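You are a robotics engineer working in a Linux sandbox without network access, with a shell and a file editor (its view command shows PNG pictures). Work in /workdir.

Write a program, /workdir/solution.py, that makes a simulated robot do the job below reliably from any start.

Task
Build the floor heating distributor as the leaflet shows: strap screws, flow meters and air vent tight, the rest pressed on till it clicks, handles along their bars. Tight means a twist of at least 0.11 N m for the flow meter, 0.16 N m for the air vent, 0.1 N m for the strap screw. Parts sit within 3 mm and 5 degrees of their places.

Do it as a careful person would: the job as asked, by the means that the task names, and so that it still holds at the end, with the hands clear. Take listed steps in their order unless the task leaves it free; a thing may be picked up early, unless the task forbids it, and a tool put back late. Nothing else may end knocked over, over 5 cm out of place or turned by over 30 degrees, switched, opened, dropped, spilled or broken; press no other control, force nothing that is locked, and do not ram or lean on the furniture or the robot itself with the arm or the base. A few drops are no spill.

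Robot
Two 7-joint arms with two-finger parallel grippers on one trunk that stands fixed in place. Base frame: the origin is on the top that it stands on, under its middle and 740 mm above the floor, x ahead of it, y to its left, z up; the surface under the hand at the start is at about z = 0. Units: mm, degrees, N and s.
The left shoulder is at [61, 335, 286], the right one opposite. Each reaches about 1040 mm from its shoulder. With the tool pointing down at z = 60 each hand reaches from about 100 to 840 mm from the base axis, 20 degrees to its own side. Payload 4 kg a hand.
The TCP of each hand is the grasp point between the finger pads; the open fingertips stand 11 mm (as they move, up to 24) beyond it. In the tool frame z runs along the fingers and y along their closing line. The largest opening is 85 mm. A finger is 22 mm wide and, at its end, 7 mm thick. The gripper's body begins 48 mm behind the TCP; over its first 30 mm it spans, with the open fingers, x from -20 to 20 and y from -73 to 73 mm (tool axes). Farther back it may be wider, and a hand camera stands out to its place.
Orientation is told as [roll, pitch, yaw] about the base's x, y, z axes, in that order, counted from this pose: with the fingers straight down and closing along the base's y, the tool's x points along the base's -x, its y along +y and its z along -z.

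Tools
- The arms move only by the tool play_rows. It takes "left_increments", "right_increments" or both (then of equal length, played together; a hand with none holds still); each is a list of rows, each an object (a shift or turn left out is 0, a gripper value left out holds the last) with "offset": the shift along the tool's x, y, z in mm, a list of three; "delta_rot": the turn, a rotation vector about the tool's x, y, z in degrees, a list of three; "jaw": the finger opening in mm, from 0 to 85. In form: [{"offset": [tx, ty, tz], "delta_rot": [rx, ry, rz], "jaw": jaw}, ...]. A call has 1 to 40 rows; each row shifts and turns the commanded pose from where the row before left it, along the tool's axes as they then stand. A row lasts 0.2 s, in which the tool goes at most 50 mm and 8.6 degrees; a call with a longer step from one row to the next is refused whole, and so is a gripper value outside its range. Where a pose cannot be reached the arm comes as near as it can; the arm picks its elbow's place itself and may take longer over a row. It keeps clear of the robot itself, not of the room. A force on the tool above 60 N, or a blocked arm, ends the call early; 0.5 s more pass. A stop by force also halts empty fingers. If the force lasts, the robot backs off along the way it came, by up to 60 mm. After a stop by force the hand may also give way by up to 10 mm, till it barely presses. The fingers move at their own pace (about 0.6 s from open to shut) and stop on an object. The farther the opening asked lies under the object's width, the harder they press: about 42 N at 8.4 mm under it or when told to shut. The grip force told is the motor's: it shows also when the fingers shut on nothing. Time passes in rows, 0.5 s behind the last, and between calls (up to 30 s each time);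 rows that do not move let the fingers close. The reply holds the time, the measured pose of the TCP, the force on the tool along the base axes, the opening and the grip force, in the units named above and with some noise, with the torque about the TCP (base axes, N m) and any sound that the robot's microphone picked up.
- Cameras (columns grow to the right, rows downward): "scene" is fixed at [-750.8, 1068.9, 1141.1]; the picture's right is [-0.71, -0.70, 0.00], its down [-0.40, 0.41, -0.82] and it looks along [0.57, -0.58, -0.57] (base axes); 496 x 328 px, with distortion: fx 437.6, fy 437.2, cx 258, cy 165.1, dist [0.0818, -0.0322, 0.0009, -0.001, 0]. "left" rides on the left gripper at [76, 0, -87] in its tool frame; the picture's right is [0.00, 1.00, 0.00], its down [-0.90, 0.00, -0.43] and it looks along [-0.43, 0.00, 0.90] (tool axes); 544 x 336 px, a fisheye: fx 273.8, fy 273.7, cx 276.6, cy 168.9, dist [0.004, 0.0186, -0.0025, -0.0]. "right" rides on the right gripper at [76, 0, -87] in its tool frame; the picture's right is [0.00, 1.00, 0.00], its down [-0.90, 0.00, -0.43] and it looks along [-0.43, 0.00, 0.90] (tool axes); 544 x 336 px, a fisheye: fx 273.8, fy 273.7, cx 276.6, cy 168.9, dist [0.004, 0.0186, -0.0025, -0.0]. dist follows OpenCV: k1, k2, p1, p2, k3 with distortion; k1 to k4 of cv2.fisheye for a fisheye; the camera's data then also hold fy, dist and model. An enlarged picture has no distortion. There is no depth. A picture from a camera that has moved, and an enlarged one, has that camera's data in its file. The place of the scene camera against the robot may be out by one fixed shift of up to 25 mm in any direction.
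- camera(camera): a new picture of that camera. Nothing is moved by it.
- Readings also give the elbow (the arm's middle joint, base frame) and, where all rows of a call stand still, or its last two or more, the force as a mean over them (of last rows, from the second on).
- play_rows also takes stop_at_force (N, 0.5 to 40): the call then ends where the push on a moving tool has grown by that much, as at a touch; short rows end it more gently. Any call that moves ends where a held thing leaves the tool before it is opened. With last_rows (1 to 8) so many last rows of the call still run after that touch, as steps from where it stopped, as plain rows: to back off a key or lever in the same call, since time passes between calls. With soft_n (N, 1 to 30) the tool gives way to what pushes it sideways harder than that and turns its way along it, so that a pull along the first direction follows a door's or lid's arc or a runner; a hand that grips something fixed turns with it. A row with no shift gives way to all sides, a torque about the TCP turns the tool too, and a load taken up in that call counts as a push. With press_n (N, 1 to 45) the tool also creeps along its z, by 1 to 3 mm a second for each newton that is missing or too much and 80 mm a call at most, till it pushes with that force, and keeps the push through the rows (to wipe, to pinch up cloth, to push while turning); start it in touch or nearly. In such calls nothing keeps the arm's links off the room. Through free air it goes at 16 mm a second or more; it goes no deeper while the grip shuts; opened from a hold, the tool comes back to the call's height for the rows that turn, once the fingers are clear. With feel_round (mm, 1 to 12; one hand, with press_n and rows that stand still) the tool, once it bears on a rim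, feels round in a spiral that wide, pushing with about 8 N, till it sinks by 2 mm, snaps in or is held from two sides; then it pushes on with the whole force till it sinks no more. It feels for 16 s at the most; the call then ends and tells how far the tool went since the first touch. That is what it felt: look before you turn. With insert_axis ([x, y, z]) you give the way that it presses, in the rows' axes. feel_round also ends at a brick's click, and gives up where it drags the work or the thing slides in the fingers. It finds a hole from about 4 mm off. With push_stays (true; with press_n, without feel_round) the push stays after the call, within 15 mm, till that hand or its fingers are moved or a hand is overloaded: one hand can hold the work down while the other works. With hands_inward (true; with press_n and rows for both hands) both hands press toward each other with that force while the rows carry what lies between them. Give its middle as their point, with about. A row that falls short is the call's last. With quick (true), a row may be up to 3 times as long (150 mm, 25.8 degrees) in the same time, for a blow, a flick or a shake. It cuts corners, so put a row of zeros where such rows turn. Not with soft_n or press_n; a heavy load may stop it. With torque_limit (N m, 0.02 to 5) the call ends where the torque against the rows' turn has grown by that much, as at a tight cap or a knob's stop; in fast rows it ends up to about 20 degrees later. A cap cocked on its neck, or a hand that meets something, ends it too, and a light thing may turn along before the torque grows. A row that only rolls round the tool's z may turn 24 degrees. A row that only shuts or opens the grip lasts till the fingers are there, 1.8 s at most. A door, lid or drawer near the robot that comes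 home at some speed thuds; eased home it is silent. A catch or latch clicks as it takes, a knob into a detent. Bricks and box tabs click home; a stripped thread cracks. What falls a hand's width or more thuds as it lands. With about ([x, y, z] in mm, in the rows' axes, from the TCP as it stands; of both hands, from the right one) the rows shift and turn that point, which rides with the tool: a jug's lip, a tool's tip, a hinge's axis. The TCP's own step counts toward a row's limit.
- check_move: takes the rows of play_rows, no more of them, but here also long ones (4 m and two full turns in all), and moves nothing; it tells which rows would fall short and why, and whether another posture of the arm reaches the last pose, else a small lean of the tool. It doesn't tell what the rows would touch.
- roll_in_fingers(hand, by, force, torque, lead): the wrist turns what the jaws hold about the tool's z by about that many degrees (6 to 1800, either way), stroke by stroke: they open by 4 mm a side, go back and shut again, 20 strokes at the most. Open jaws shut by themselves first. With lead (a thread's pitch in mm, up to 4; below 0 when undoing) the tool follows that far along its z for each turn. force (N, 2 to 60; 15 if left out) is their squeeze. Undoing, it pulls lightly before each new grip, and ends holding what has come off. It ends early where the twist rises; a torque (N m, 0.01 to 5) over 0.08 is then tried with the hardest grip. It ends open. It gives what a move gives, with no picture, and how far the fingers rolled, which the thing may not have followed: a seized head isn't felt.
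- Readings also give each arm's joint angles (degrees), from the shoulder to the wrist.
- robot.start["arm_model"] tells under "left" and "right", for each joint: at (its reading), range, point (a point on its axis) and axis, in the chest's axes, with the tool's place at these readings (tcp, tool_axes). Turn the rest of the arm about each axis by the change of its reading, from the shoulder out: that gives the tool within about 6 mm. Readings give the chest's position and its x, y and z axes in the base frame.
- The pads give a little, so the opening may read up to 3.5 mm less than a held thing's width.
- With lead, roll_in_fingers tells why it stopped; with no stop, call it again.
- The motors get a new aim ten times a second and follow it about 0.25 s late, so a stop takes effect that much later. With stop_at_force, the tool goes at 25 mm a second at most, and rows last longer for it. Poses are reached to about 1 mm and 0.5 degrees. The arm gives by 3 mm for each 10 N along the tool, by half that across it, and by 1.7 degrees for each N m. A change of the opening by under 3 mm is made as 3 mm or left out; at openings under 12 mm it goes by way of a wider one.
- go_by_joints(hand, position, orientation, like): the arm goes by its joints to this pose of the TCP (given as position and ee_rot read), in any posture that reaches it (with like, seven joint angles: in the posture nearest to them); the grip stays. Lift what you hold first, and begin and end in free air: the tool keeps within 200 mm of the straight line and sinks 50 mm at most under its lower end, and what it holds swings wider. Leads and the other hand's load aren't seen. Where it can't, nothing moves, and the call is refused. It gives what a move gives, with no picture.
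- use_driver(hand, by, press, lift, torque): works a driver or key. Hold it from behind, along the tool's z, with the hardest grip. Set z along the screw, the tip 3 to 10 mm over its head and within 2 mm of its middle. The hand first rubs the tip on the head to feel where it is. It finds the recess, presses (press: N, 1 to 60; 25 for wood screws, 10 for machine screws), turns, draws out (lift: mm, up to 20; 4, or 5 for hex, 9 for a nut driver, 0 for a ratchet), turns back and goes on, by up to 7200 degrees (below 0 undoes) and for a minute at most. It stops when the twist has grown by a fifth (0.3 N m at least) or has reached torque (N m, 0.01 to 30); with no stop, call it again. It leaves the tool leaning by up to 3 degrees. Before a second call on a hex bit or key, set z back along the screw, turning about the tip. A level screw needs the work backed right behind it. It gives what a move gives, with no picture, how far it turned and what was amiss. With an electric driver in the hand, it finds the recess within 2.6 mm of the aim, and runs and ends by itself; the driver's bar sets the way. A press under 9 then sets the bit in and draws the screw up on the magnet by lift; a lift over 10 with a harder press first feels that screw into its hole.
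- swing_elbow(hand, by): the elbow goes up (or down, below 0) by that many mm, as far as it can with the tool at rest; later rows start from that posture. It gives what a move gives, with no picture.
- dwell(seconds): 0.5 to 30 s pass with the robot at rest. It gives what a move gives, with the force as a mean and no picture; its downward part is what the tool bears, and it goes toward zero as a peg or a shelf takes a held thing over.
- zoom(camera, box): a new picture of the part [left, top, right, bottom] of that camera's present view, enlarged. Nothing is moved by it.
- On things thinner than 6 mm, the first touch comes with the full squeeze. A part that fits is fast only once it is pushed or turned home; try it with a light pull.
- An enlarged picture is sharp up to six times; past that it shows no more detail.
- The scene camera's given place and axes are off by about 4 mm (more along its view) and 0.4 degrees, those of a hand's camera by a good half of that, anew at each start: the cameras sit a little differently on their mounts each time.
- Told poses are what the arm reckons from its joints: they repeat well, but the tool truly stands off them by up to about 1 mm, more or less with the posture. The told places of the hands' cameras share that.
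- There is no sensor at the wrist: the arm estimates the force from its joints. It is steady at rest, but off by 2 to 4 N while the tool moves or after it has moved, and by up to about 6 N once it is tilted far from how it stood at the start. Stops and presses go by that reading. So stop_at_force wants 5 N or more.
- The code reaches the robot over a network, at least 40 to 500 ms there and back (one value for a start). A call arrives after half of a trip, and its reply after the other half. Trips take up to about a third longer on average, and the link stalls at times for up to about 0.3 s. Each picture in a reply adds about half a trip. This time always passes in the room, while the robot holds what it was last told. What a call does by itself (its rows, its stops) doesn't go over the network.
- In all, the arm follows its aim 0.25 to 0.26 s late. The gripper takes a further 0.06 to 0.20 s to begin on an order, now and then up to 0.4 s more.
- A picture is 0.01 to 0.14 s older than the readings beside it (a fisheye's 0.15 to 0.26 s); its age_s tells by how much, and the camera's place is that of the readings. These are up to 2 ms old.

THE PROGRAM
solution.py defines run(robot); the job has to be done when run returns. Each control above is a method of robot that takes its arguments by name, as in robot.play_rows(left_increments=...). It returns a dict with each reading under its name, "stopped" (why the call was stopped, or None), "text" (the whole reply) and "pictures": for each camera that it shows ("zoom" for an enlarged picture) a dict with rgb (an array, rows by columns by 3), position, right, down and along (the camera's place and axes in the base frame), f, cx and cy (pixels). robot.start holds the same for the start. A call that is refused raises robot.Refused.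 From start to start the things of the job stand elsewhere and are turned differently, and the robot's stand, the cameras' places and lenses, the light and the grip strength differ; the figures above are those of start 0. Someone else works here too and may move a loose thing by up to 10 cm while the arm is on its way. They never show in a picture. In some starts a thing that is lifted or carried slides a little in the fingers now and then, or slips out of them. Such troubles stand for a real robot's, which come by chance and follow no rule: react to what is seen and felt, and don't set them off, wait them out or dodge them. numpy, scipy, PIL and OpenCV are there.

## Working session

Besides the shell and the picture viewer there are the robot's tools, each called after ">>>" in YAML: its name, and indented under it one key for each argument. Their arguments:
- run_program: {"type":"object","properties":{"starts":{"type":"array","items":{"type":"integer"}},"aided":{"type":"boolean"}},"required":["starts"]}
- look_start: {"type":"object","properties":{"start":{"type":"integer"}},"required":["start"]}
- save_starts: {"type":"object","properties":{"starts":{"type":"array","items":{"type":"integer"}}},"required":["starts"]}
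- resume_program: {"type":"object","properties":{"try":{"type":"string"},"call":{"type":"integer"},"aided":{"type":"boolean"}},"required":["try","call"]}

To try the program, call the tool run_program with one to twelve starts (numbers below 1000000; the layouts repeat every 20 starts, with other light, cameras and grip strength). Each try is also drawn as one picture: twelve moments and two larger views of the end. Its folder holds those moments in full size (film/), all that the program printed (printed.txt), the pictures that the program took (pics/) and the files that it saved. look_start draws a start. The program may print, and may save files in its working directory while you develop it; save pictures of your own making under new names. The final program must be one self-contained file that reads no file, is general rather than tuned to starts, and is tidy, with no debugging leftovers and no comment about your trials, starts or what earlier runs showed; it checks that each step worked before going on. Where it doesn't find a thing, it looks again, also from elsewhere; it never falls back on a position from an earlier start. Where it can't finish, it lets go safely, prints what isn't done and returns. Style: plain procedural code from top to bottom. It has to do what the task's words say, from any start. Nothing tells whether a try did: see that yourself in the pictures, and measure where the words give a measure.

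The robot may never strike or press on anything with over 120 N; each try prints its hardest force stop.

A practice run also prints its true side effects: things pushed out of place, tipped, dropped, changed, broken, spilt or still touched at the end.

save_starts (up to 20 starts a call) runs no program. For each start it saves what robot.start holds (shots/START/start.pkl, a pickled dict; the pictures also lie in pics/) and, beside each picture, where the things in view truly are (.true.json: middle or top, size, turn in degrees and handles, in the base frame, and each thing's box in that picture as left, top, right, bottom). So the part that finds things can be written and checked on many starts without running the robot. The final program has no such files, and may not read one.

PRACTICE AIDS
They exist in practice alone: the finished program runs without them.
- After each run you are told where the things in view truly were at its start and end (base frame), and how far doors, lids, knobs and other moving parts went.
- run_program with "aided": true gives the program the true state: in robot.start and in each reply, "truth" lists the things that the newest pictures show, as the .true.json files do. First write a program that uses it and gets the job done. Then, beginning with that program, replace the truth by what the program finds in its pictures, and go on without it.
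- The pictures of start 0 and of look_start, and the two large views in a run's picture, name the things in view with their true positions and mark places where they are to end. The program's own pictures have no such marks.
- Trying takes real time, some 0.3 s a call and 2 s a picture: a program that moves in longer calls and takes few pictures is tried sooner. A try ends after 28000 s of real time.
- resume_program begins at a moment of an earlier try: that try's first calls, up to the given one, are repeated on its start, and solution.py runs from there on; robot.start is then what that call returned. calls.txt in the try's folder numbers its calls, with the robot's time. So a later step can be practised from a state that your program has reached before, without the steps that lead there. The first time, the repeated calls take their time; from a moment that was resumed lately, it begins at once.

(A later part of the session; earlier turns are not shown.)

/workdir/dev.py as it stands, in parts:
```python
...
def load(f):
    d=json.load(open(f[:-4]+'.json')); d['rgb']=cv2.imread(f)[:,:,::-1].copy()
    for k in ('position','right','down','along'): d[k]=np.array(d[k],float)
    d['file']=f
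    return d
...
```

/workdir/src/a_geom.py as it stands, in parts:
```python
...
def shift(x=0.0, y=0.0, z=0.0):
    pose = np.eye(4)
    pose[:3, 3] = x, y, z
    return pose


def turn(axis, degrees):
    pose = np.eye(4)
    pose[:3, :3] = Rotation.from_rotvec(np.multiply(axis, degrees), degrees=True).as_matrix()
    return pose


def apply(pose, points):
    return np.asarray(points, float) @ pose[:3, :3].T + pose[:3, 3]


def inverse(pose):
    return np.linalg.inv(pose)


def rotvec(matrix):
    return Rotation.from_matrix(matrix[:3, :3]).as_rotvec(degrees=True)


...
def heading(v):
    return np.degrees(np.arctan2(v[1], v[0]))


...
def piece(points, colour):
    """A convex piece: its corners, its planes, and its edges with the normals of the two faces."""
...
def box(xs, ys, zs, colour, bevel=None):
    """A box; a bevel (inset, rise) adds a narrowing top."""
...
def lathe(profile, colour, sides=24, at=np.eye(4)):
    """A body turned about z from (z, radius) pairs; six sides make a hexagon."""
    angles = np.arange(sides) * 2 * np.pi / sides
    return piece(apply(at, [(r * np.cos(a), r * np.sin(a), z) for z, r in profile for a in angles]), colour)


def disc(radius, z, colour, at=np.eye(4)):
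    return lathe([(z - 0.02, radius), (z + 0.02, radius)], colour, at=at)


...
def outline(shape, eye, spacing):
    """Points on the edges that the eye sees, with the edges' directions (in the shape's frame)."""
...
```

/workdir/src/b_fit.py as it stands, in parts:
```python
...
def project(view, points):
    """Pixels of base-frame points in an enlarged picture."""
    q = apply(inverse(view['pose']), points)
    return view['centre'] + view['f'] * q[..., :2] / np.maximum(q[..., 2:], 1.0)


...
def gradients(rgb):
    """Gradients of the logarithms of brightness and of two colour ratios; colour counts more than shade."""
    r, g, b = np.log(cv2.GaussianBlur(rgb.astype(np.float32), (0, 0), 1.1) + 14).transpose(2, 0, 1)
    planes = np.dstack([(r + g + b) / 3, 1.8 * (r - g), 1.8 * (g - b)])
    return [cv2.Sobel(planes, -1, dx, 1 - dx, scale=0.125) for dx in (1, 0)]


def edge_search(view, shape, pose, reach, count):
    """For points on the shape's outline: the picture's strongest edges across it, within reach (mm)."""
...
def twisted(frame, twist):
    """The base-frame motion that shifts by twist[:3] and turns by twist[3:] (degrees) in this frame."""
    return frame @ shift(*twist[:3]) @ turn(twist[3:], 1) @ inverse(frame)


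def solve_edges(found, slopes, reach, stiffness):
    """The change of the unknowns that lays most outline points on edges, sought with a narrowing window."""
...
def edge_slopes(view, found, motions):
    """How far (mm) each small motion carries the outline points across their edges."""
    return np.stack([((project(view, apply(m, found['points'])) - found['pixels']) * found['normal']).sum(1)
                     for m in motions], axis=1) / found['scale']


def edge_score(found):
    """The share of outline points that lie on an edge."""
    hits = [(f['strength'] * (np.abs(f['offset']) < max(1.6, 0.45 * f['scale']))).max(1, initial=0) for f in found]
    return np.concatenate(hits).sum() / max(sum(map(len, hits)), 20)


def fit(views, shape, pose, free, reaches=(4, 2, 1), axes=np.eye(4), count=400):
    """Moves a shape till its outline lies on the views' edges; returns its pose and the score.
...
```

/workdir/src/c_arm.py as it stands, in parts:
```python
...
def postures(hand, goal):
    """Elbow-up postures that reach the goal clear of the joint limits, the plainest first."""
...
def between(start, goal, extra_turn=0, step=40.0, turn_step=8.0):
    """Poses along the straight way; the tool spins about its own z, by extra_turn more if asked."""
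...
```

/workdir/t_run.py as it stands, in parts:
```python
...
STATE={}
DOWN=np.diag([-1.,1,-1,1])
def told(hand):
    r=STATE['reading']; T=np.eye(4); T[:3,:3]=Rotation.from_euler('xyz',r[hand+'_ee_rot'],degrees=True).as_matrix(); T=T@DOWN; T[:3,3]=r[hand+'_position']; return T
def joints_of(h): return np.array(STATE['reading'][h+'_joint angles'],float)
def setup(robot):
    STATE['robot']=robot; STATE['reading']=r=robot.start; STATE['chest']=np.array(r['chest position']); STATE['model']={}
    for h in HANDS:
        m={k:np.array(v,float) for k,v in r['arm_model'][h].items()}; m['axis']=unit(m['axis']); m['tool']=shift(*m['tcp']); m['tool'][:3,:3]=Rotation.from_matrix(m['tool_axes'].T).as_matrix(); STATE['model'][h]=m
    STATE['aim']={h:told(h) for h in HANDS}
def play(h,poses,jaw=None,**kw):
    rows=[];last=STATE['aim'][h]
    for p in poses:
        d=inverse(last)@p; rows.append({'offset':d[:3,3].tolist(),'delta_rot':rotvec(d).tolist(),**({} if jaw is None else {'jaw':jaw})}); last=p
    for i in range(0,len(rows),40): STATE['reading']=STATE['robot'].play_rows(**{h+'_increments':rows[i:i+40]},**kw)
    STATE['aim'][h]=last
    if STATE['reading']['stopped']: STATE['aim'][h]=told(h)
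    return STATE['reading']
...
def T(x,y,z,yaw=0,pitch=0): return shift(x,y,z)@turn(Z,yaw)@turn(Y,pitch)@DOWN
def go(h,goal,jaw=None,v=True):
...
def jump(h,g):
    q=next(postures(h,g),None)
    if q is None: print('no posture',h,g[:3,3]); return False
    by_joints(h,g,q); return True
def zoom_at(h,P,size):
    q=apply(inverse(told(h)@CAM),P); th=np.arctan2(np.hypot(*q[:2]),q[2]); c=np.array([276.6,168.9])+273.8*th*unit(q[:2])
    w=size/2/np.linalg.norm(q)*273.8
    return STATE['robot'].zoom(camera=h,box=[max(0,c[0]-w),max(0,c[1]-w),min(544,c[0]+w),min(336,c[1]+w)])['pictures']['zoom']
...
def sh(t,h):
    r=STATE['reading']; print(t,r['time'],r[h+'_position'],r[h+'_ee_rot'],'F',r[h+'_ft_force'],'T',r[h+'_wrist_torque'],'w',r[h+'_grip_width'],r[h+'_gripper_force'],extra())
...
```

View /workdir/tmp/a.png

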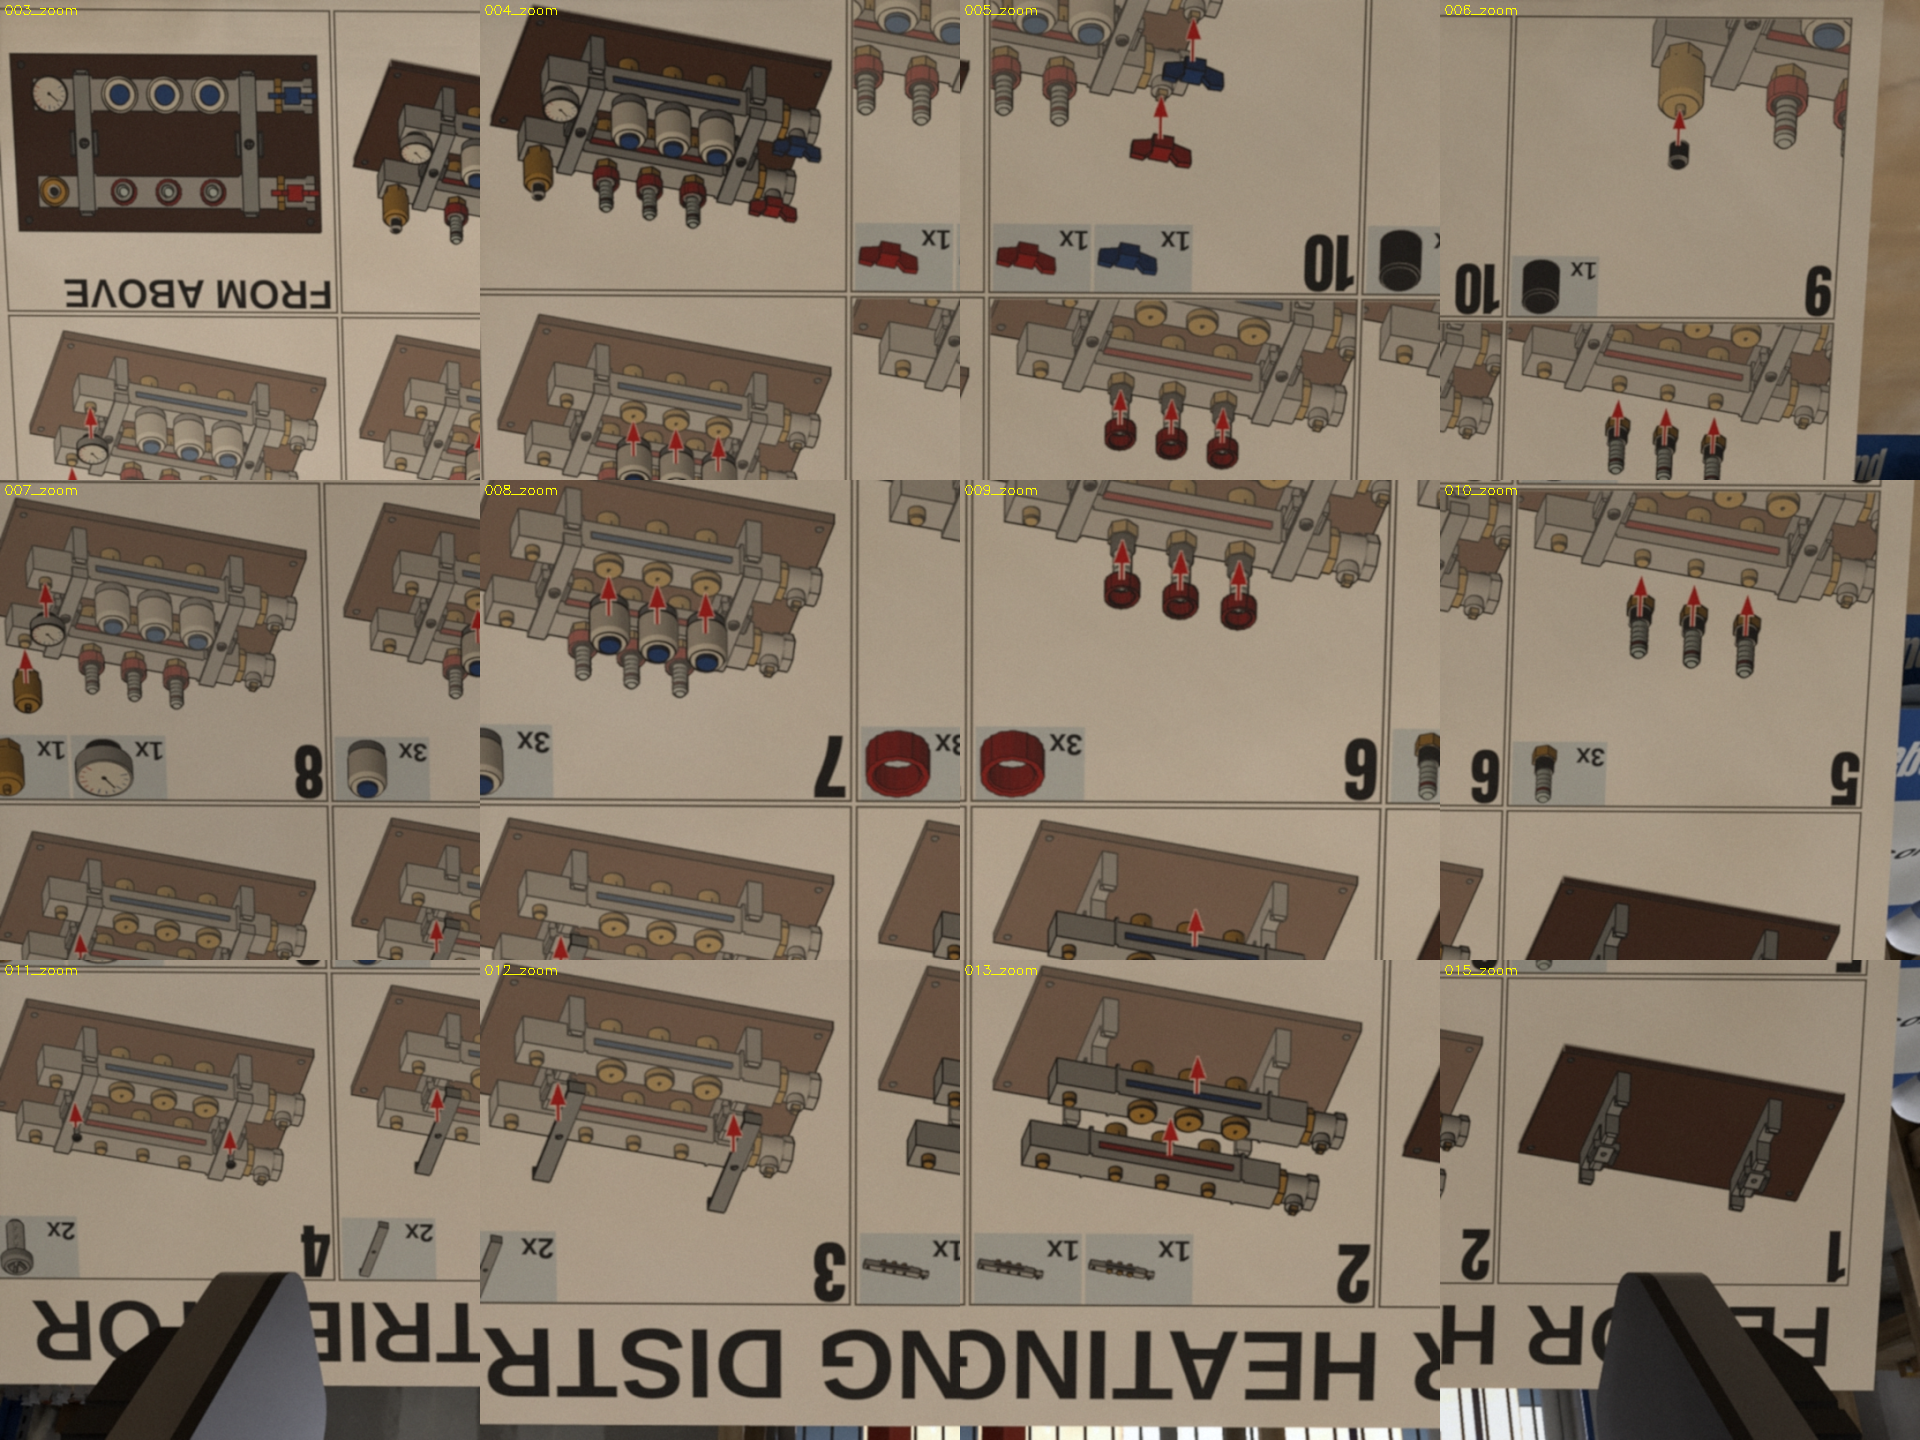

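View /workdir/tmp/b.png

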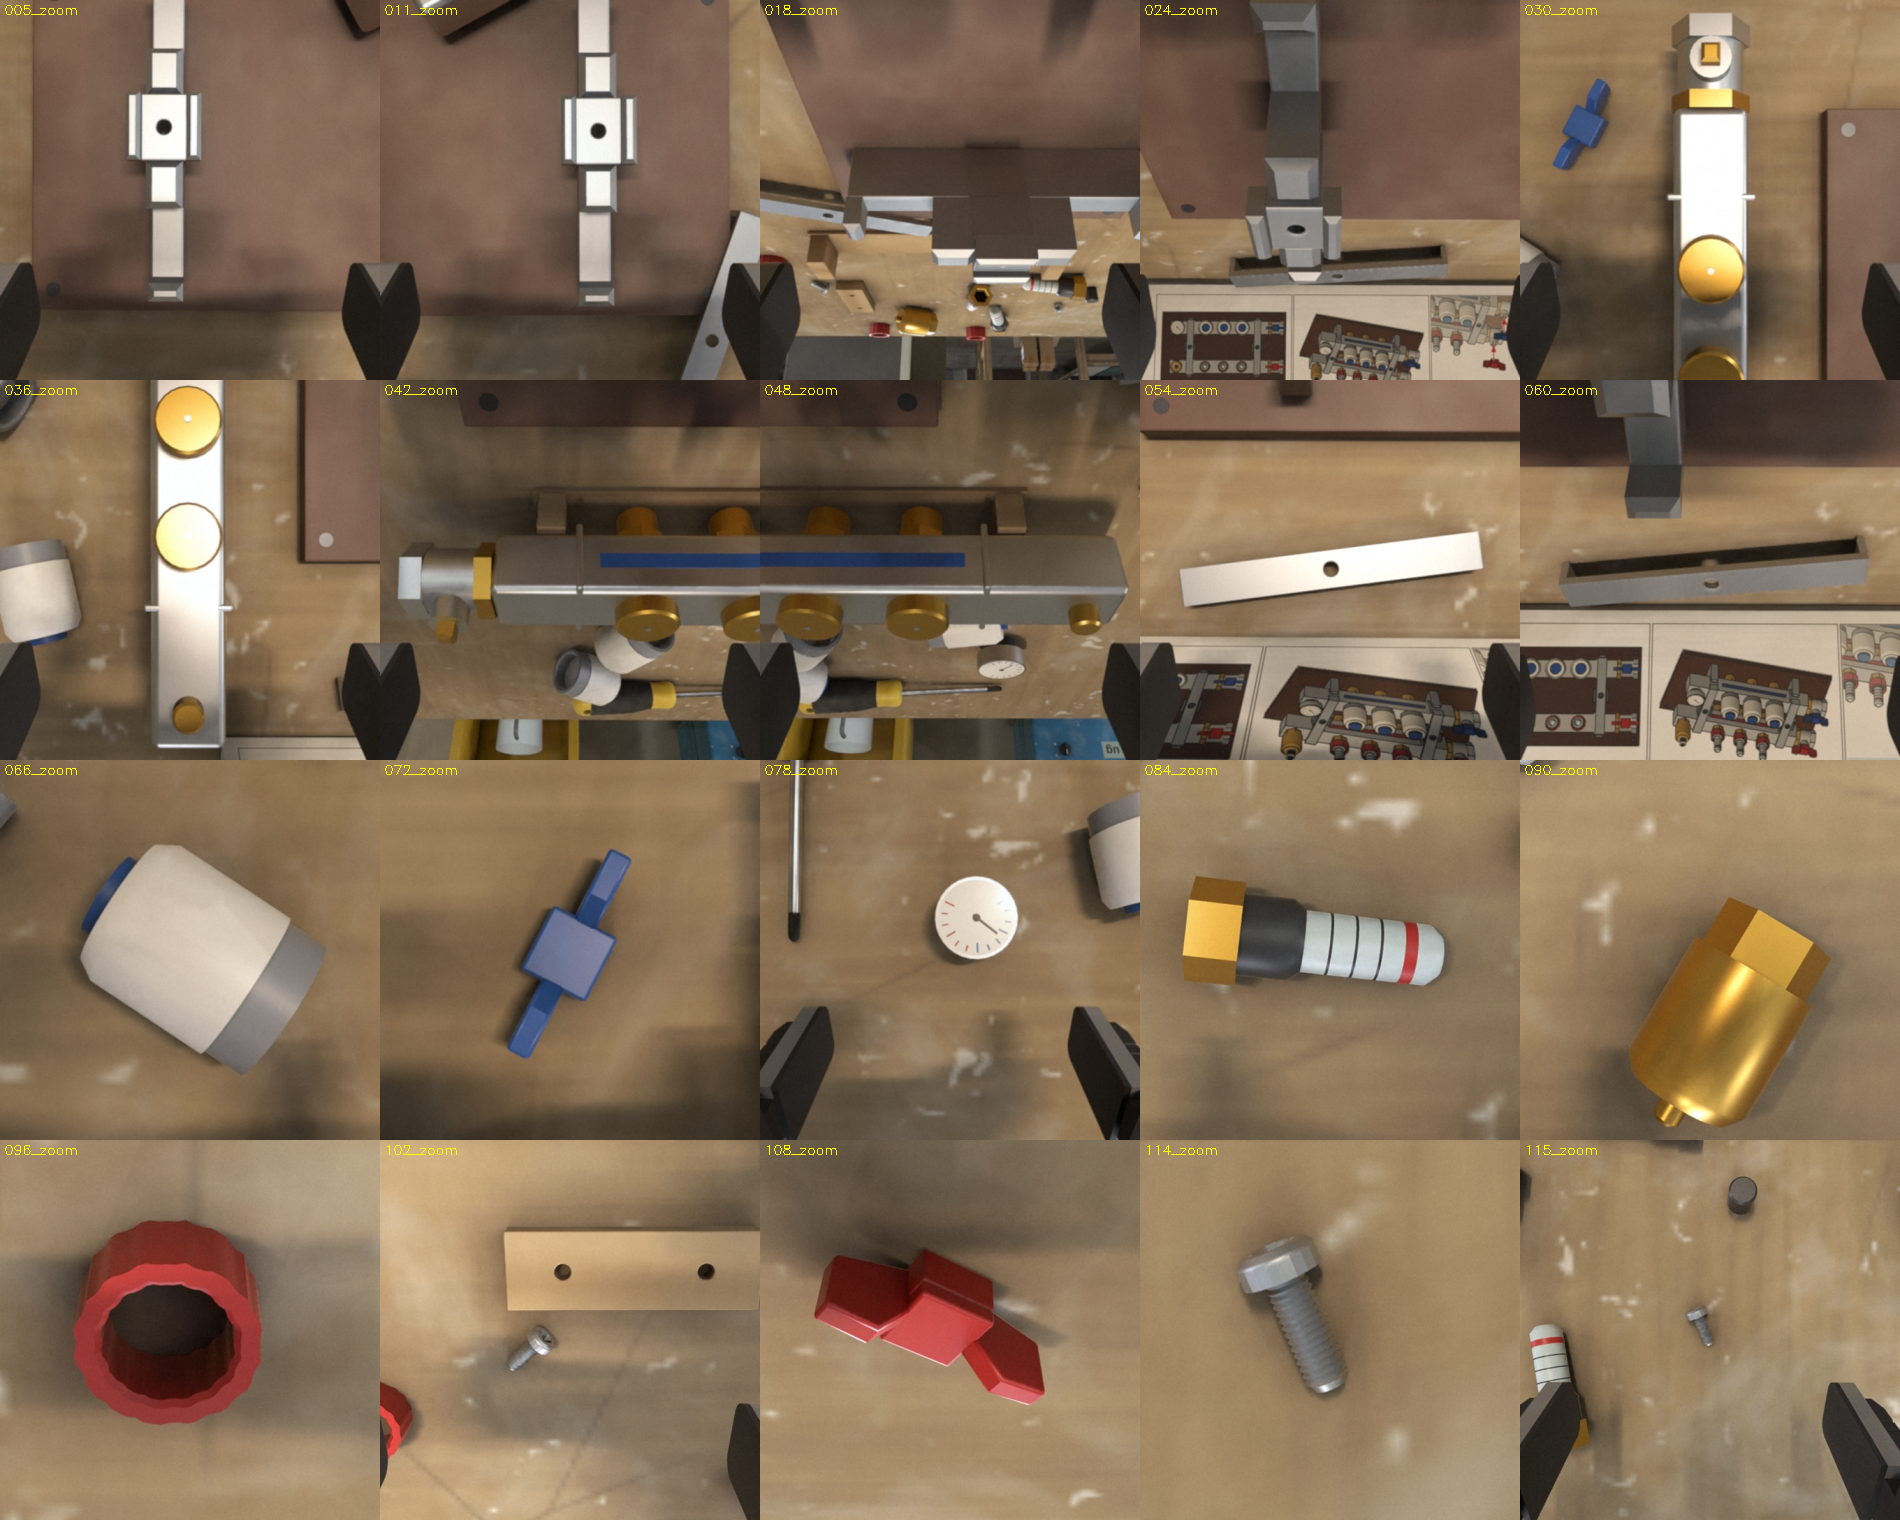

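```bash
cd /workdir && cat > src/a1_parts.py <<'EOF'


# ---------------------------------------------------------------- the parts, each in its own frame (z up as fitted)

def plate_shape():
    shape = [box((-95, 95), (-170, 170), (0, 12), 'plate')]
    for y in (-92, 92):
        shape += [box((-78, 78), (y - 8, y + 8), (12, 42), 'steel'), disc(2.9, 74.6, 'black', shift(0, y, 0)),
                  box((-14, 14), (y - 9.4, y + 9.4), (42, 74.6), 'steel')]
        for s in (-1, 1):
            shape += [box((s * 14, s * 34.3), (y - 8, y + 8), (42, 70.4), 'steel', (2.8, 3.3)),
                      box((s * 69.6, s * 78), (y - 8, y + 8), (42, 57.4), 'steel', (2.8, 3.3)),
                      box((-14, 14), (y + s * 9.6, y + s * 15.6), (66, 77.9), 'steel', (1.7, 2.1))]
    return shape


def bar_shape(label, port):
    """The origin is in the middle of the section at the middle port; the ball valve is toward -x."""
    section = [(sy * y, sz * z) for sy in (-1, 1) for sz in (-1, 1) for y, z in ((17, 15), (16, 16))]
    level = turn(Y, 90) @ turn(Z, 30)
    shape = [piece([(x, y, z) for x in (-121, 145) for y, z in section], 'steel'),
             lathe([(16, 6.7), (24.8, 6.7), (26, 5.5)], 'brass', at=shift(128)),
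             lathe([(0, 9), (25, 9)], 'steel', at=shift(-142)),
             box((-145.8, -138.2), (-3.8, 3.8), (25, 31.2), 'brass', (1.2, 1.8)),
             lathe([(-130, 19), (-121, 19)], 'brass', 6, level), lathe([(-154, 16), (-130, 16)], 'steel', at=level),
             lathe([(-164, 19), (-154, 19)], 'steel', 6, level)]
    for s in (-1, 1):
        shape += [box((s * 79.8, s * 82.8), (-20, 20), (-19.4, 14.5), 'steel'),
                  box((-72, 72), (s * 16.8, s * 17.1), (-4, 4), label)]
    for x in (-50, 0, 50):
        shape += [lathe(port, 'brass', at=shift(x)), lathe([(-39.2, 10.4), (-16, 10.4)], 'brass', at=shift(x))]
    return shape


def handle_shape(colour):
    wing = ((8.9, 3.3), (26.5, 8.4), (26.5, 21), (15, 21), (8.9, 14))
    return [box((-8.9, 8.9), (-8.9, 8.9), (0, 14), colour)] + [
        piece([(s * x, y, z) for x, z in wing for y in (-3, 3)], colour) for s in (-1, 1)]


SHAPES = {
    'plate': plate_shape(),
    'flow bar': bar_shape('red', [(16, 6), (25.3, 6), (26.5, 4.8)]),
    'return bar': bar_shape('blue', [(16, 14.7), (23.8, 14.7), (25, 13.5)]),
    'strap': [box((-9, 9), (-73, 73), (10.7, 14.9), 'steel'), disc(3.35, 14.9, 'any')] + [
        box((-9, 9), (s * 69.7, s * 73), (0, 10.7), 'steel') for s in (-1, 1)],
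    'screw': [lathe([(0, 2.2), (1, 2.9), (16, 2.9)], 'steel'), lathe([(16, 5.4), (19, 5.4), (20, 3.8)], 'steel')],
    'flow meter': [lathe([(0, 12.7), (12.2, 12.7)], 'brass', 6, turn(Z, 30)),
                   lathe([(12.2, 10), (24, 10), (27, 7.6)], 'black'), lathe([(27, 7.5), (58, 7.5), (61, 5)], 'white'),
                   lathe([(51, 7.6), (54, 7.6)], 'red')],
    'lock ring': [lathe([(0, 14.6), (15, 14.6)], 'red'), disc(11.2, 15, 'any'), disc(11.2, 0, 'any')],
    'actuator': [lathe([(0, 19), (11, 19)], 'grey'), lathe([(11, 20), (42.7, 20), (48, 17)], 'white'),
                 lathe([(48, 11), (52, 11)], 'blue')],
    'thermometer': [lathe([(0, 12.5), (12, 12.5)], 'black'), lathe([(12, 19), (26.5, 19)], 'steel'),
                    disc(18.7, 26.5, 'white')],
    'air vent': [lathe([(0, 14), (12, 14)], 'brass', 6, turn(Z, 30)), lathe([(12, 16), (43, 16), (47, 13.2)], 'brass'),
                 lathe([(47, 3.5), (53, 3.5)], 'brass')],
    'cap': [lathe([(0, 6.5), (14, 6.5)], 'black')],
    'red handle': handle_shape('red'),
    'blue handle': handle_shape('blue'),
}
EOF
cat > t_run2.py <<'EOF'

CAL={'left':np.zeros(6),'right':np.zeros(6)}
def cal_pose(c): return shift(*c[:3])@turn(c[3:],1)
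def view_from(h,p):
    Tm=np.eye(4); Tm[:3,:3]=Rotation.from_matrix(np.array([p['right'],p['down'],p['along']],float).T).as_matrix(); Tm[:3,3]=p['position']
    rgb=np.asarray(p['rgb']); fr=np.zeros(rgb.shape[:2],np.float32); fr[3:-3,3:-3]=1
    return dict(told=Tm,pose=Tm@cal_pose(CAL[h]),f=p['f'],centre=np.array([p['cx'],p['cy']]),rgb=rgb,gradients=gradients(rgb),free=fr)
def snap(h,P,size): return view_from(h,zoom_at(h,np.array(P,float),size))
def stay(h,n=2,jaw=None,**kw): return play(h,[STATE['aim'][h]]*n,jaw,**kw)
def calibrate(h,views,plate,reaches=(5,3,2,1.2,0.8)):
    shape=SHAPES['plate']
    for reach in reaches:
        found=[edge_search(v,shape,plate,reach,900) for v in views]
        slopes=[10*edge_slopes(v,f,[twisted(plate,0.1*np.eye(6)[k]) for k in (0,1,2,5)]+[twisted(v['pose'],-0.1*np.eye(6)[k]) for k in range(6)]) for v,f in zip(views,found)]
        x=solve_edges(found,slopes,reach,np.r_[0.1,0.1,1,0.1,1,1,1,20,20,20])
        plate=twisted(plate,np.r_[x[:3],0,0,x[3]])@plate; CAL[h]=CAL[h]+x[4:]
        for v in views: v['pose']=v['told']@cal_pose(CAL[h])
    print(h,'cal',CAL[h].round(2).tolist(),'plate',plate[:3,3].round(2),round(heading(plate[:3,0]),2),[round(edge_score([edge_search(v,shape,plate,0.6,900)]),2) for v in views])
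    return plate
def line(h,goal,jaw=None,step=40,settle=0,**kw): return play(h,between(STATE['aim'][h],goal,0,step)+[goal]*settle,jaw,**kw)
def exact(h,goal,jaw=None):
    line(h,goal,jaw,settle=2)
def draw(name,view,items):
    im=view['rgb'][:,:,::-1].copy()
    for shape,pose in items:
        eye=apply(inverse(pose),view['pose'][:3,3]); sc=view['f']/np.linalg.norm(eye)
        P,_=outline(shape,eye,3/sc)
        for u in project(view,apply(pose,P)):
            x,y=u.round().astype(int)
            if 0<=x<im.shape[1] and 0<=y<im.shape[0]: im[y,x]=(0,255,0)
    cv2.imwrite(name+'.png',im)
def pp(p): return str(p[:3,3].round(1))+str(rotvec(p).round(1))
EOF
cat > mk.sh <<'EOF'
#!/bin/sh
cat src/a_geom.py src/a1_parts.py src/b_fit.py src/c_arm.py t_run.py t_run2.py "$1" > solution.py
EOF
chmod +x mk.sh
cat > tmp/e1.py <<'EOF'

def run(robot):
    setup(robot)
    plate=shift(319.5,-40.2,0)
    for h in ('right','left'):
        views=[]
        if h=='left': jump('right',T(300,-450,320,-30))
        for y,yaw,z in ((-92,0,130),(92,0,130),(92,90,130),(-92,90,130),(-92,-90,130),(92,-90,130),(0,0,260),(0,180,200)):
            g=T(319.5,-40.2+y,z,yaw)
            if next(postures(h,g),None) is None: print('skip',h,y,yaw); continue
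            line(h,shift(0,0,max(0,200-STATE['aim'][h][2,3]))@STATE['aim'][h])
            go(h,shift(0,0,max(0,200-z))@g,v=False); line(h,g,settle=3)
            views.append(snap(h,[319.5,-40.2+y,60],150 if y else 300))
        p=calibrate(h,views,plate)
        line(h,shift(0,0,100)@STATE['aim'][h])
        for i,v in enumerate(views[:2]): draw(h+str(i),v,[(SHAPES['plate'],p)])
EOF
./mk.sh tmp/e1.py
```

```text
(no output)
```

>>> run_program:
  starts: [0]

```text
start 0: the program ran to its end; ended at 103 s after 67 calls; force stops 3, the hardest at 68 N; side effects: none; picture: runs/012_start0/film.png
truly, at the start (base frame, mm): flow bar middle [175.0, 99.0, 36.0], turned -61.0 degrees; return bar middle [346.0, -275.0, 42.0], turned 0.0 degrees; bracket strap middle [428.0, 118.0, 8.0], turned -110.0 degrees; bracket strap middle [482.0, -115.0, 8.0], turned 8.0 degrees; flow meter middle [241.0, 284.0, 10.0], turned -1.0 degrees; flow meter middle [315.0, 339.0, 10.0], turned 84.0 degrees; flow meter middle [283.0, 422.0, 10.0], turned -78.0 degrees; lock ring middle [444.0, 500.0, 8.0], turned -90.0 degrees; lock ring middle [306.0, 520.0, 8.0], turned -89.0 degrees; lock ring middle [512.0, 243.0, 8.0], turned -26.0 degrees; valve actuator middle [433.0, -357.0, 20.0], turned 13.0 degrees; valve actuator middle [314.0, -391.0, 20.0], turned -123.0 degrees; valve actuator middle [285.0, -467.0, 20.0], turned -40.0 degrees; red valve handle middle [553.0, 415.0, 11.0], turned 56.0 degrees; blue valve handle middle [235.0, -347.0, 11.0], turned 152.0 degrees; strap screw middle [210.0, 392.0, 4.0], turned 113.0 degrees
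truly, at the end (base frame, mm): flow bar middle [175.0, 99.0, 36.0], turned -61.0 degrees; return bar middle [346.0, -275.0, 42.0], turned 0.0 degrees; bracket strap middle [428.0, 118.0, 8.0], turned -110.0 degrees; bracket strap middle [482.0, -115.0, 8.0], turned 8.0 degrees; flow meter middle [241.0, 284.0, 10.0], turned -1.0 degrees; flow meter middle [315.0, 339.0, 10.0], turned 84.0 degrees; flow meter middle [283.0, 422.0, 10.0], turned -78.0 degrees; lock ring middle [444.0, 500.0, 8.0], turned -90.0 degrees; lock ring middle [306.0, 520.0, 8.0], turned -89.0 degrees; lock ring middle [512.0, 243.0, 8.0], turned -26.0 degrees; valve actuator middle [433.0, -357.0, 20.0], turned 13.0 degrees; valve actuator middle [314.0, -391.0, 20.0], turned -123.0 degrees; valve actuator middle [285.0, -467.0, 20.0], turned -40.0 degrees; red valve handle middle [553.0, 415.0, 11.0], turned 56.0 degrees; blue valve handle middle [235.0, -347.0, 11.0], turned 152.0 degrees; strap screw middle [210.0, 392.0, 4.0], turned 113.0 degrees
right cal [-0.35, -1.54, -1.06, -0.08, 0.0, 0.05] plate [319.31 -40.19  -0.68] -0.07 [np.float64(0.64), np.float64(0.64), np.float64(0.58), np.float64(0.61), np.float64(0.55), np.float64(0.59), np.float64(0.55), np.float64(0.56)]
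no posture right [ 300. -450.  320.]
left cal [2.43, 0.18, 3.54, -0.17, 0.21, -0.35] plate [ 3.192e+02 -4.060e+01  1.000e-02] 0.22 [np.float64(0.5), np.float64(0.62), np.float64(0.62), np.float64(0.66), np.float64(0.61), np.float64(0.09), np.float64(0.58), np.float64(0.57)]
```

```bash
cd /workdir && python3 -c "
import pickle;s=pickle.load(open('shots/0/start.pkl','rb'));print(s['arm_model']['right']);print(s.keys())"; cat runs/012_start0/calls.txt | cut -c1-200 | tail -35
```

```text
{'at': [38.69, 17.28, -6.07, 83.76, 1.83, 79.08, 135.15], 'range': [[-175.0, 175.0], [-126.0, 126.0], [-175.0, 175.0], [2.0, 145.0], [-175.0, 175.0], [-117.0, 117.0], [-175.0, 175.0]], 'point': [[60.0, -330.0, -128.3], [63.4, -334.2, 0.0], [116.1, -300.1, 200.9], [160.5, -256.5, 402.0], [301.1, -107.7, 362.6], [374.7, -34.2, 342.5], [374.6, -34.1, 175.1]], 'axis': [[0.0, 0.0, 1.0], [-0.6251, 0.7806, 0.0], [-0.2319, -0.1857, -0.9548], [-0.7004, 0.7131, 0.0314], [-0.6963, -0.6922, 0.1898], [-0.705, 0.7092, 0.0], [0.0003, 0.0003, 1.0]], 'slides': [False, False, False, False, False, False, False], 'tcp': [374.5, -34.2, 33.0], 'tool_axes': [[-1.0, 0.0004, 0.0003], [0.0004, 1.0, -0.0003], [-0.0003, -0.0003, -1.0]]}
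dict_keys(['stopped', 'text', 'time', 'left_position', 'left_ee_rot', 'left_ft_force', 'left_wrist_torque', 'left_grip_width', 'left_gripper_force', 'left_joint angles', 'left_elbow', 'right_position', 'right_ee_rot', 'right_ft_force', 'right_wrist_torque', 'right_grip_width', 'right_gripper_force', 'right_joint angles', 'right_elbow', 'chest position', 'chest axes', 'pictures', 'arm_model'])
33 57.0 s play_rows
34 58.0 s play_rows
35 68.2 s play_rows
36 69.0 s play_rows
37 69.9 s play_rows
38 70.1 s zoom
39 71.2 s play_rows
40 72.0 s play_rows
41 72.9 s play_rows
42 73.1 s zoom
43 74.2 s play_rows
44 77.2 s play_rows
45 78.1 s play_rows
46 78.3 s zoom
47 79.3 s play_rows
48 80.7 s play_rows
49 82.0 s play_rows
50 82.2 s zoom
51 83.4 s play_rows
52 87.1 s play_rows
53 88.4 s play_rows
54 88.6 s zoom
55 89.8 s play_rows
56 90.8 s play_rows
57 93.2 s play_rows
58 93.4 s zoom
59 94.5 s play_rows
60 95.3 s play_rows
61 96.8 s play_rows
62 97.0 s zoom
63 98.0 s play_rows
64 99.5 s play_rows
65 100.6 s play_rows
66 100.8 s zoom
67 102.9 s play_rows
```

View /workdir/runs/012_start0/film.png

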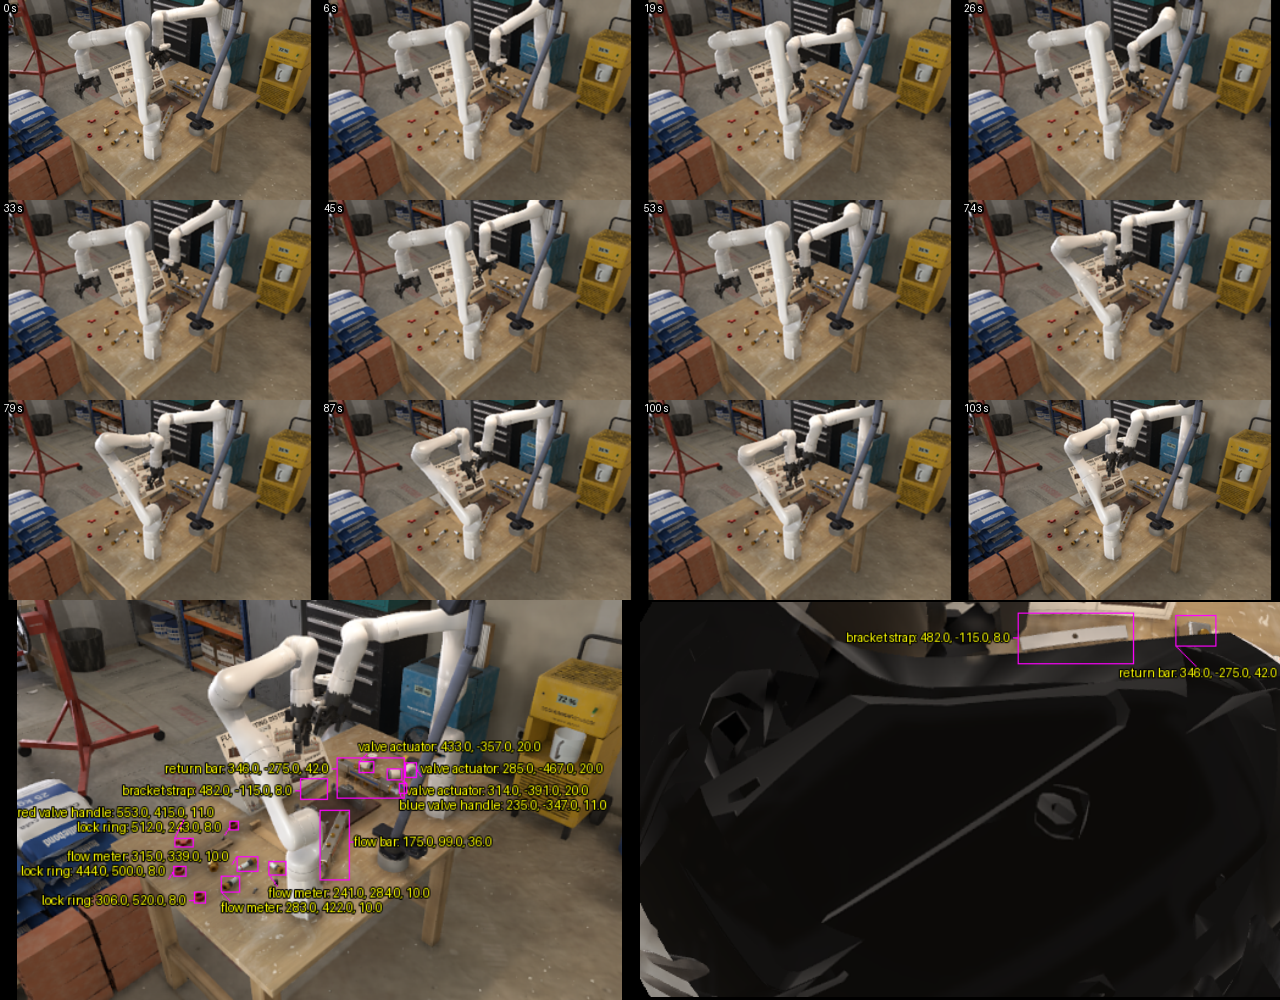

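```bash
cd /workdir
cat >> t_run2.py <<'EOF'
def must(ok):
    if not ok: raise RuntimeError('no way')
def rise(h,z=220):
    a=STATE['aim'][h]
    if a[2,3]<z-1: line(h,shift(0,0,z-a[2,3])@a)
def park(h):
    rise(h); must(jump(h,T(330,SIDE[h]*480,300,180+SIDE[h]*30)))
def over(h,g,z=220,jaw=None):
    rise(h,z); must(go(h,shift(0,0,max(0,z-g[2,3]))@g,jaw,v=False))
def press(h,n,rows=5,**kw):
    r=stay(h,rows,press_n=n,**kw); STATE['aim'][h]=told(h); return r
def grip(h,jaw):
    return stay(h,1,jaw)
EOF
cat > tmp/e2.py <<'EOF'

def run(robot):
    setup(robot)
    plate=shift(319.3,-40.2,0)
    CAL['right']=np.array([-0.35, -1.54, -1.06, -0.08, 0.0, 0.05])
    park('right')
    h='left'; views=[]
    for y,yaw,z in ((-92,0,130),(92,0,130),(92,90,130),(-92,90,130),(-92,180,130),(92,180,130),(0,0,260),(0,180,200)):
        g=T(319.5,-40.2+y,z,yaw)
        if next(postures(h,g),None) is None: print('skip',h,y,yaw); continue
        over(h,g,200); line(h,g,settle=3)
        views.append(snap(h,[319.5,-40.2+y,60],150 if y else 300))
    p=calibrate(h,views,plate)
    park('left')
    h='right'
    bar=shift(355.3,-275,45)
    over(h,T(340,-275,150,0)); line(h,T(340,-275,150,0),settle=3)
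    vs=[snap(h,[300,-275,50],200),snap(h,[400,-275,50],200)]
    bar,s=fit(vs,SHAPES['return bar'],bar,(0,1,2,5),(4,3,2,1,1)); print('bar',pp(bar),s)
    g=bar@shift(-10,0,8)@DOWN
    line(h,g,60,settle=2); sh('at bar',h)
    grip(h,0); sh('grip',h); grasp=inverse(told(h))@bar
    line(h,shift(0,0,40)@g,step=10); robot.dwell(seconds=1); STATE['reading']=robot.dwell(seconds=1); sh('lifted',h)
    rise(h,160); stay(h,3)
    vs=[snap(h,apply(told(h),[0,0,0]),200),snap(h,apply(told(h),[100,0,0]),200)]
    now,s=fit(vs,SHAPES['return bar'],told(h)@grasp,range(6),(4,3,2,1,1)); print('held',pp(inverse(told(h)@grasp)@now),s)
    for i,v in enumerate(vs): draw('held%d'%i,v,[(SHAPES['return bar'],now)])
    seat=plate@shift(-52,0,58)@turn(Z,-90)
    g=seat@inverse(grasp)
    over(h,g,160); line(h,shift(0,0,45)@g,settle=2); sh('above',h)
    line(h,shift(0,0,-2)@g,step=5,stop_at_force=8); sh('down',h); print('left to go',(told(h)[:3,3]-g[:3,3]).round(1))
    for n in (10,20,30,45):
        press(h,n,8); sh('press %d'%n,h); print('left to go',(told(h)[:3,3]-g[:3,3]).round(1))
    a=told(h); line(h,shift(0,0,4)@a,step=1,stop_at_force=12); sh('pull',h)
    line(h,a); grip(h,60); rise(h,200)
    stay(h,2); v=snap(h,seat[:3,3],300); now,s=fit([v],SHAPES['return bar'],seat,range(6)); print('seated',pp(inverse(seat)@now),s); draw('seated',v,[(SHAPES['return bar'],now)])
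EOF
./mk.sh tmp/e2.py
```

```text
(no output)
```

>>> run_program:
  starts: [0]

```text
start 0: the program crashed; ended at 69 s after 34 calls; force stops 0; side effects: none; picture: runs/013_start0/film.png
truly, at the start (base frame, mm): flow bar middle [175.0, 99.0, 36.0], turned -61.0 degrees; return bar middle [346.0, -275.0, 42.0], turned 0.0 degrees; bracket strap middle [428.0, 118.0, 8.0], turned -110.0 degrees; bracket strap middle [482.0, -115.0, 8.0], turned 8.0 degrees; flow meter middle [241.0, 284.0, 10.0], turned -1.0 degrees; flow meter middle [315.0, 339.0, 10.0], turned 84.0 degrees; flow meter middle [283.0, 422.0, 10.0], turned -78.0 degrees; lock ring middle [444.0, 500.0, 8.0], turned -90.0 degrees; lock ring middle [306.0, 520.0, 8.0], turned -89.0 degrees; lock ring middle [512.0, 243.0, 8.0], turned -26.0 degrees; valve actuator middle [433.0, -357.0, 20.0], turned 13.0 degrees; valve actuator middle [314.0, -391.0, 20.0], turned -123.0 degrees; valve actuator middle [285.0, -467.0, 20.0], turned -40.0 degrees; red valve handle middle [553.0, 415.0, 11.0], turned 56.0 degrees; blue valve handle middle [235.0, -347.0, 11.0], turned 152.0 degrees; strap screw middle [210.0, 392.0, 4.0], turned 113.0 degrees
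truly, at the end (base frame, mm): flow bar middle [175.0, 99.0, 36.0], turned -61.0 degrees; return bar middle [346.0, -275.0, 42.0], turned 0.0 degrees; bracket strap middle [428.0, 118.0, 8.0], turned -110.0 degrees; bracket strap middle [482.0, -115.0, 8.0], turned 8.0 degrees; flow meter middle [241.0, 284.0, 10.0], turned -1.0 degrees; flow meter middle [315.0, 339.0, 10.0], turned 84.0 degrees; flow meter middle [283.0, 422.0, 10.0], turned -78.0 degrees; lock ring middle [444.0, 500.0, 8.0], turned -90.0 degrees; lock ring middle [306.0, 520.0, 8.0], turned -89.0 degrees; lock ring middle [512.0, 243.0, 8.0], turned -26.0 degrees; valve actuator middle [433.0, -357.0, 20.0], turned 13.0 degrees; valve actuator middle [314.0, -391.0, 20.0], turned -123.0 degrees; valve actuator middle [285.0, -467.0, 20.0], turned -40.0 degrees; red valve handle middle [553.0, 415.0, 11.0], turned 56.0 degrees; blue valve handle middle [235.0, -347.0, 11.0], turned 152.0 degrees; strap screw middle [210.0, 392.0, 4.0], turned 113.0 degrees
left cal [2.69, 1.45, 1.13, -0.11, 0.14, -0.04] plate [318.82 -40.19   2.15] -0.02 [np.float64(0.72), np.float64(0.68), np.float64(0.62), np.float64(0.61), np.float64(0.7), np.float64(0.58), np.float64(0.58), np.float64(0.58)]
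no posture [ 340. -275.  220.]
Traceback (most recent call last):
  File "solution.py", line 494, in run
    over(h,T(340,-275,150,0)); line(h,T(340,-275,150,0),settle=3)
    ~~~~^^^^^^^^^^^^^^^^^^^^^
  File "solution.py", line 473, in over
    rise(h,z); must(go(h,shift(0,0,max(0,z-g[2,3]))@g,jaw,v=False))
               ~~~~^^^^^^^^^^^^^^^^^^^^^^^^^^^^^^^^^^^^^^^^^^^^^^^^
  File "solution.py", line 466, in must
    if not ok: raise RuntimeError('no way')
               ^^^^^^^^^^^^^^^^^^^^^^^^^^^^
RuntimeError: no way
```

```bash
cd /workdir && sed -i 's/np.r_\[0.1,0.1,1,0.1,1,1,1,20,20,20\]/np.r_[0.1,0.1,1e5,0.1,1,1,1,20,20,20]/' t_run2.py && sed -i 's/T(340,-275,150,0)/T(340,-275,150,180)/g; s/g=bar@shift(-10,0,8)@DOWN/g=bar@shift(-10,0,8)@turn(Z,180)@DOWN/' tmp/e2.py && ./mk.sh tmp/e2.py
```

```text
(no output)
```

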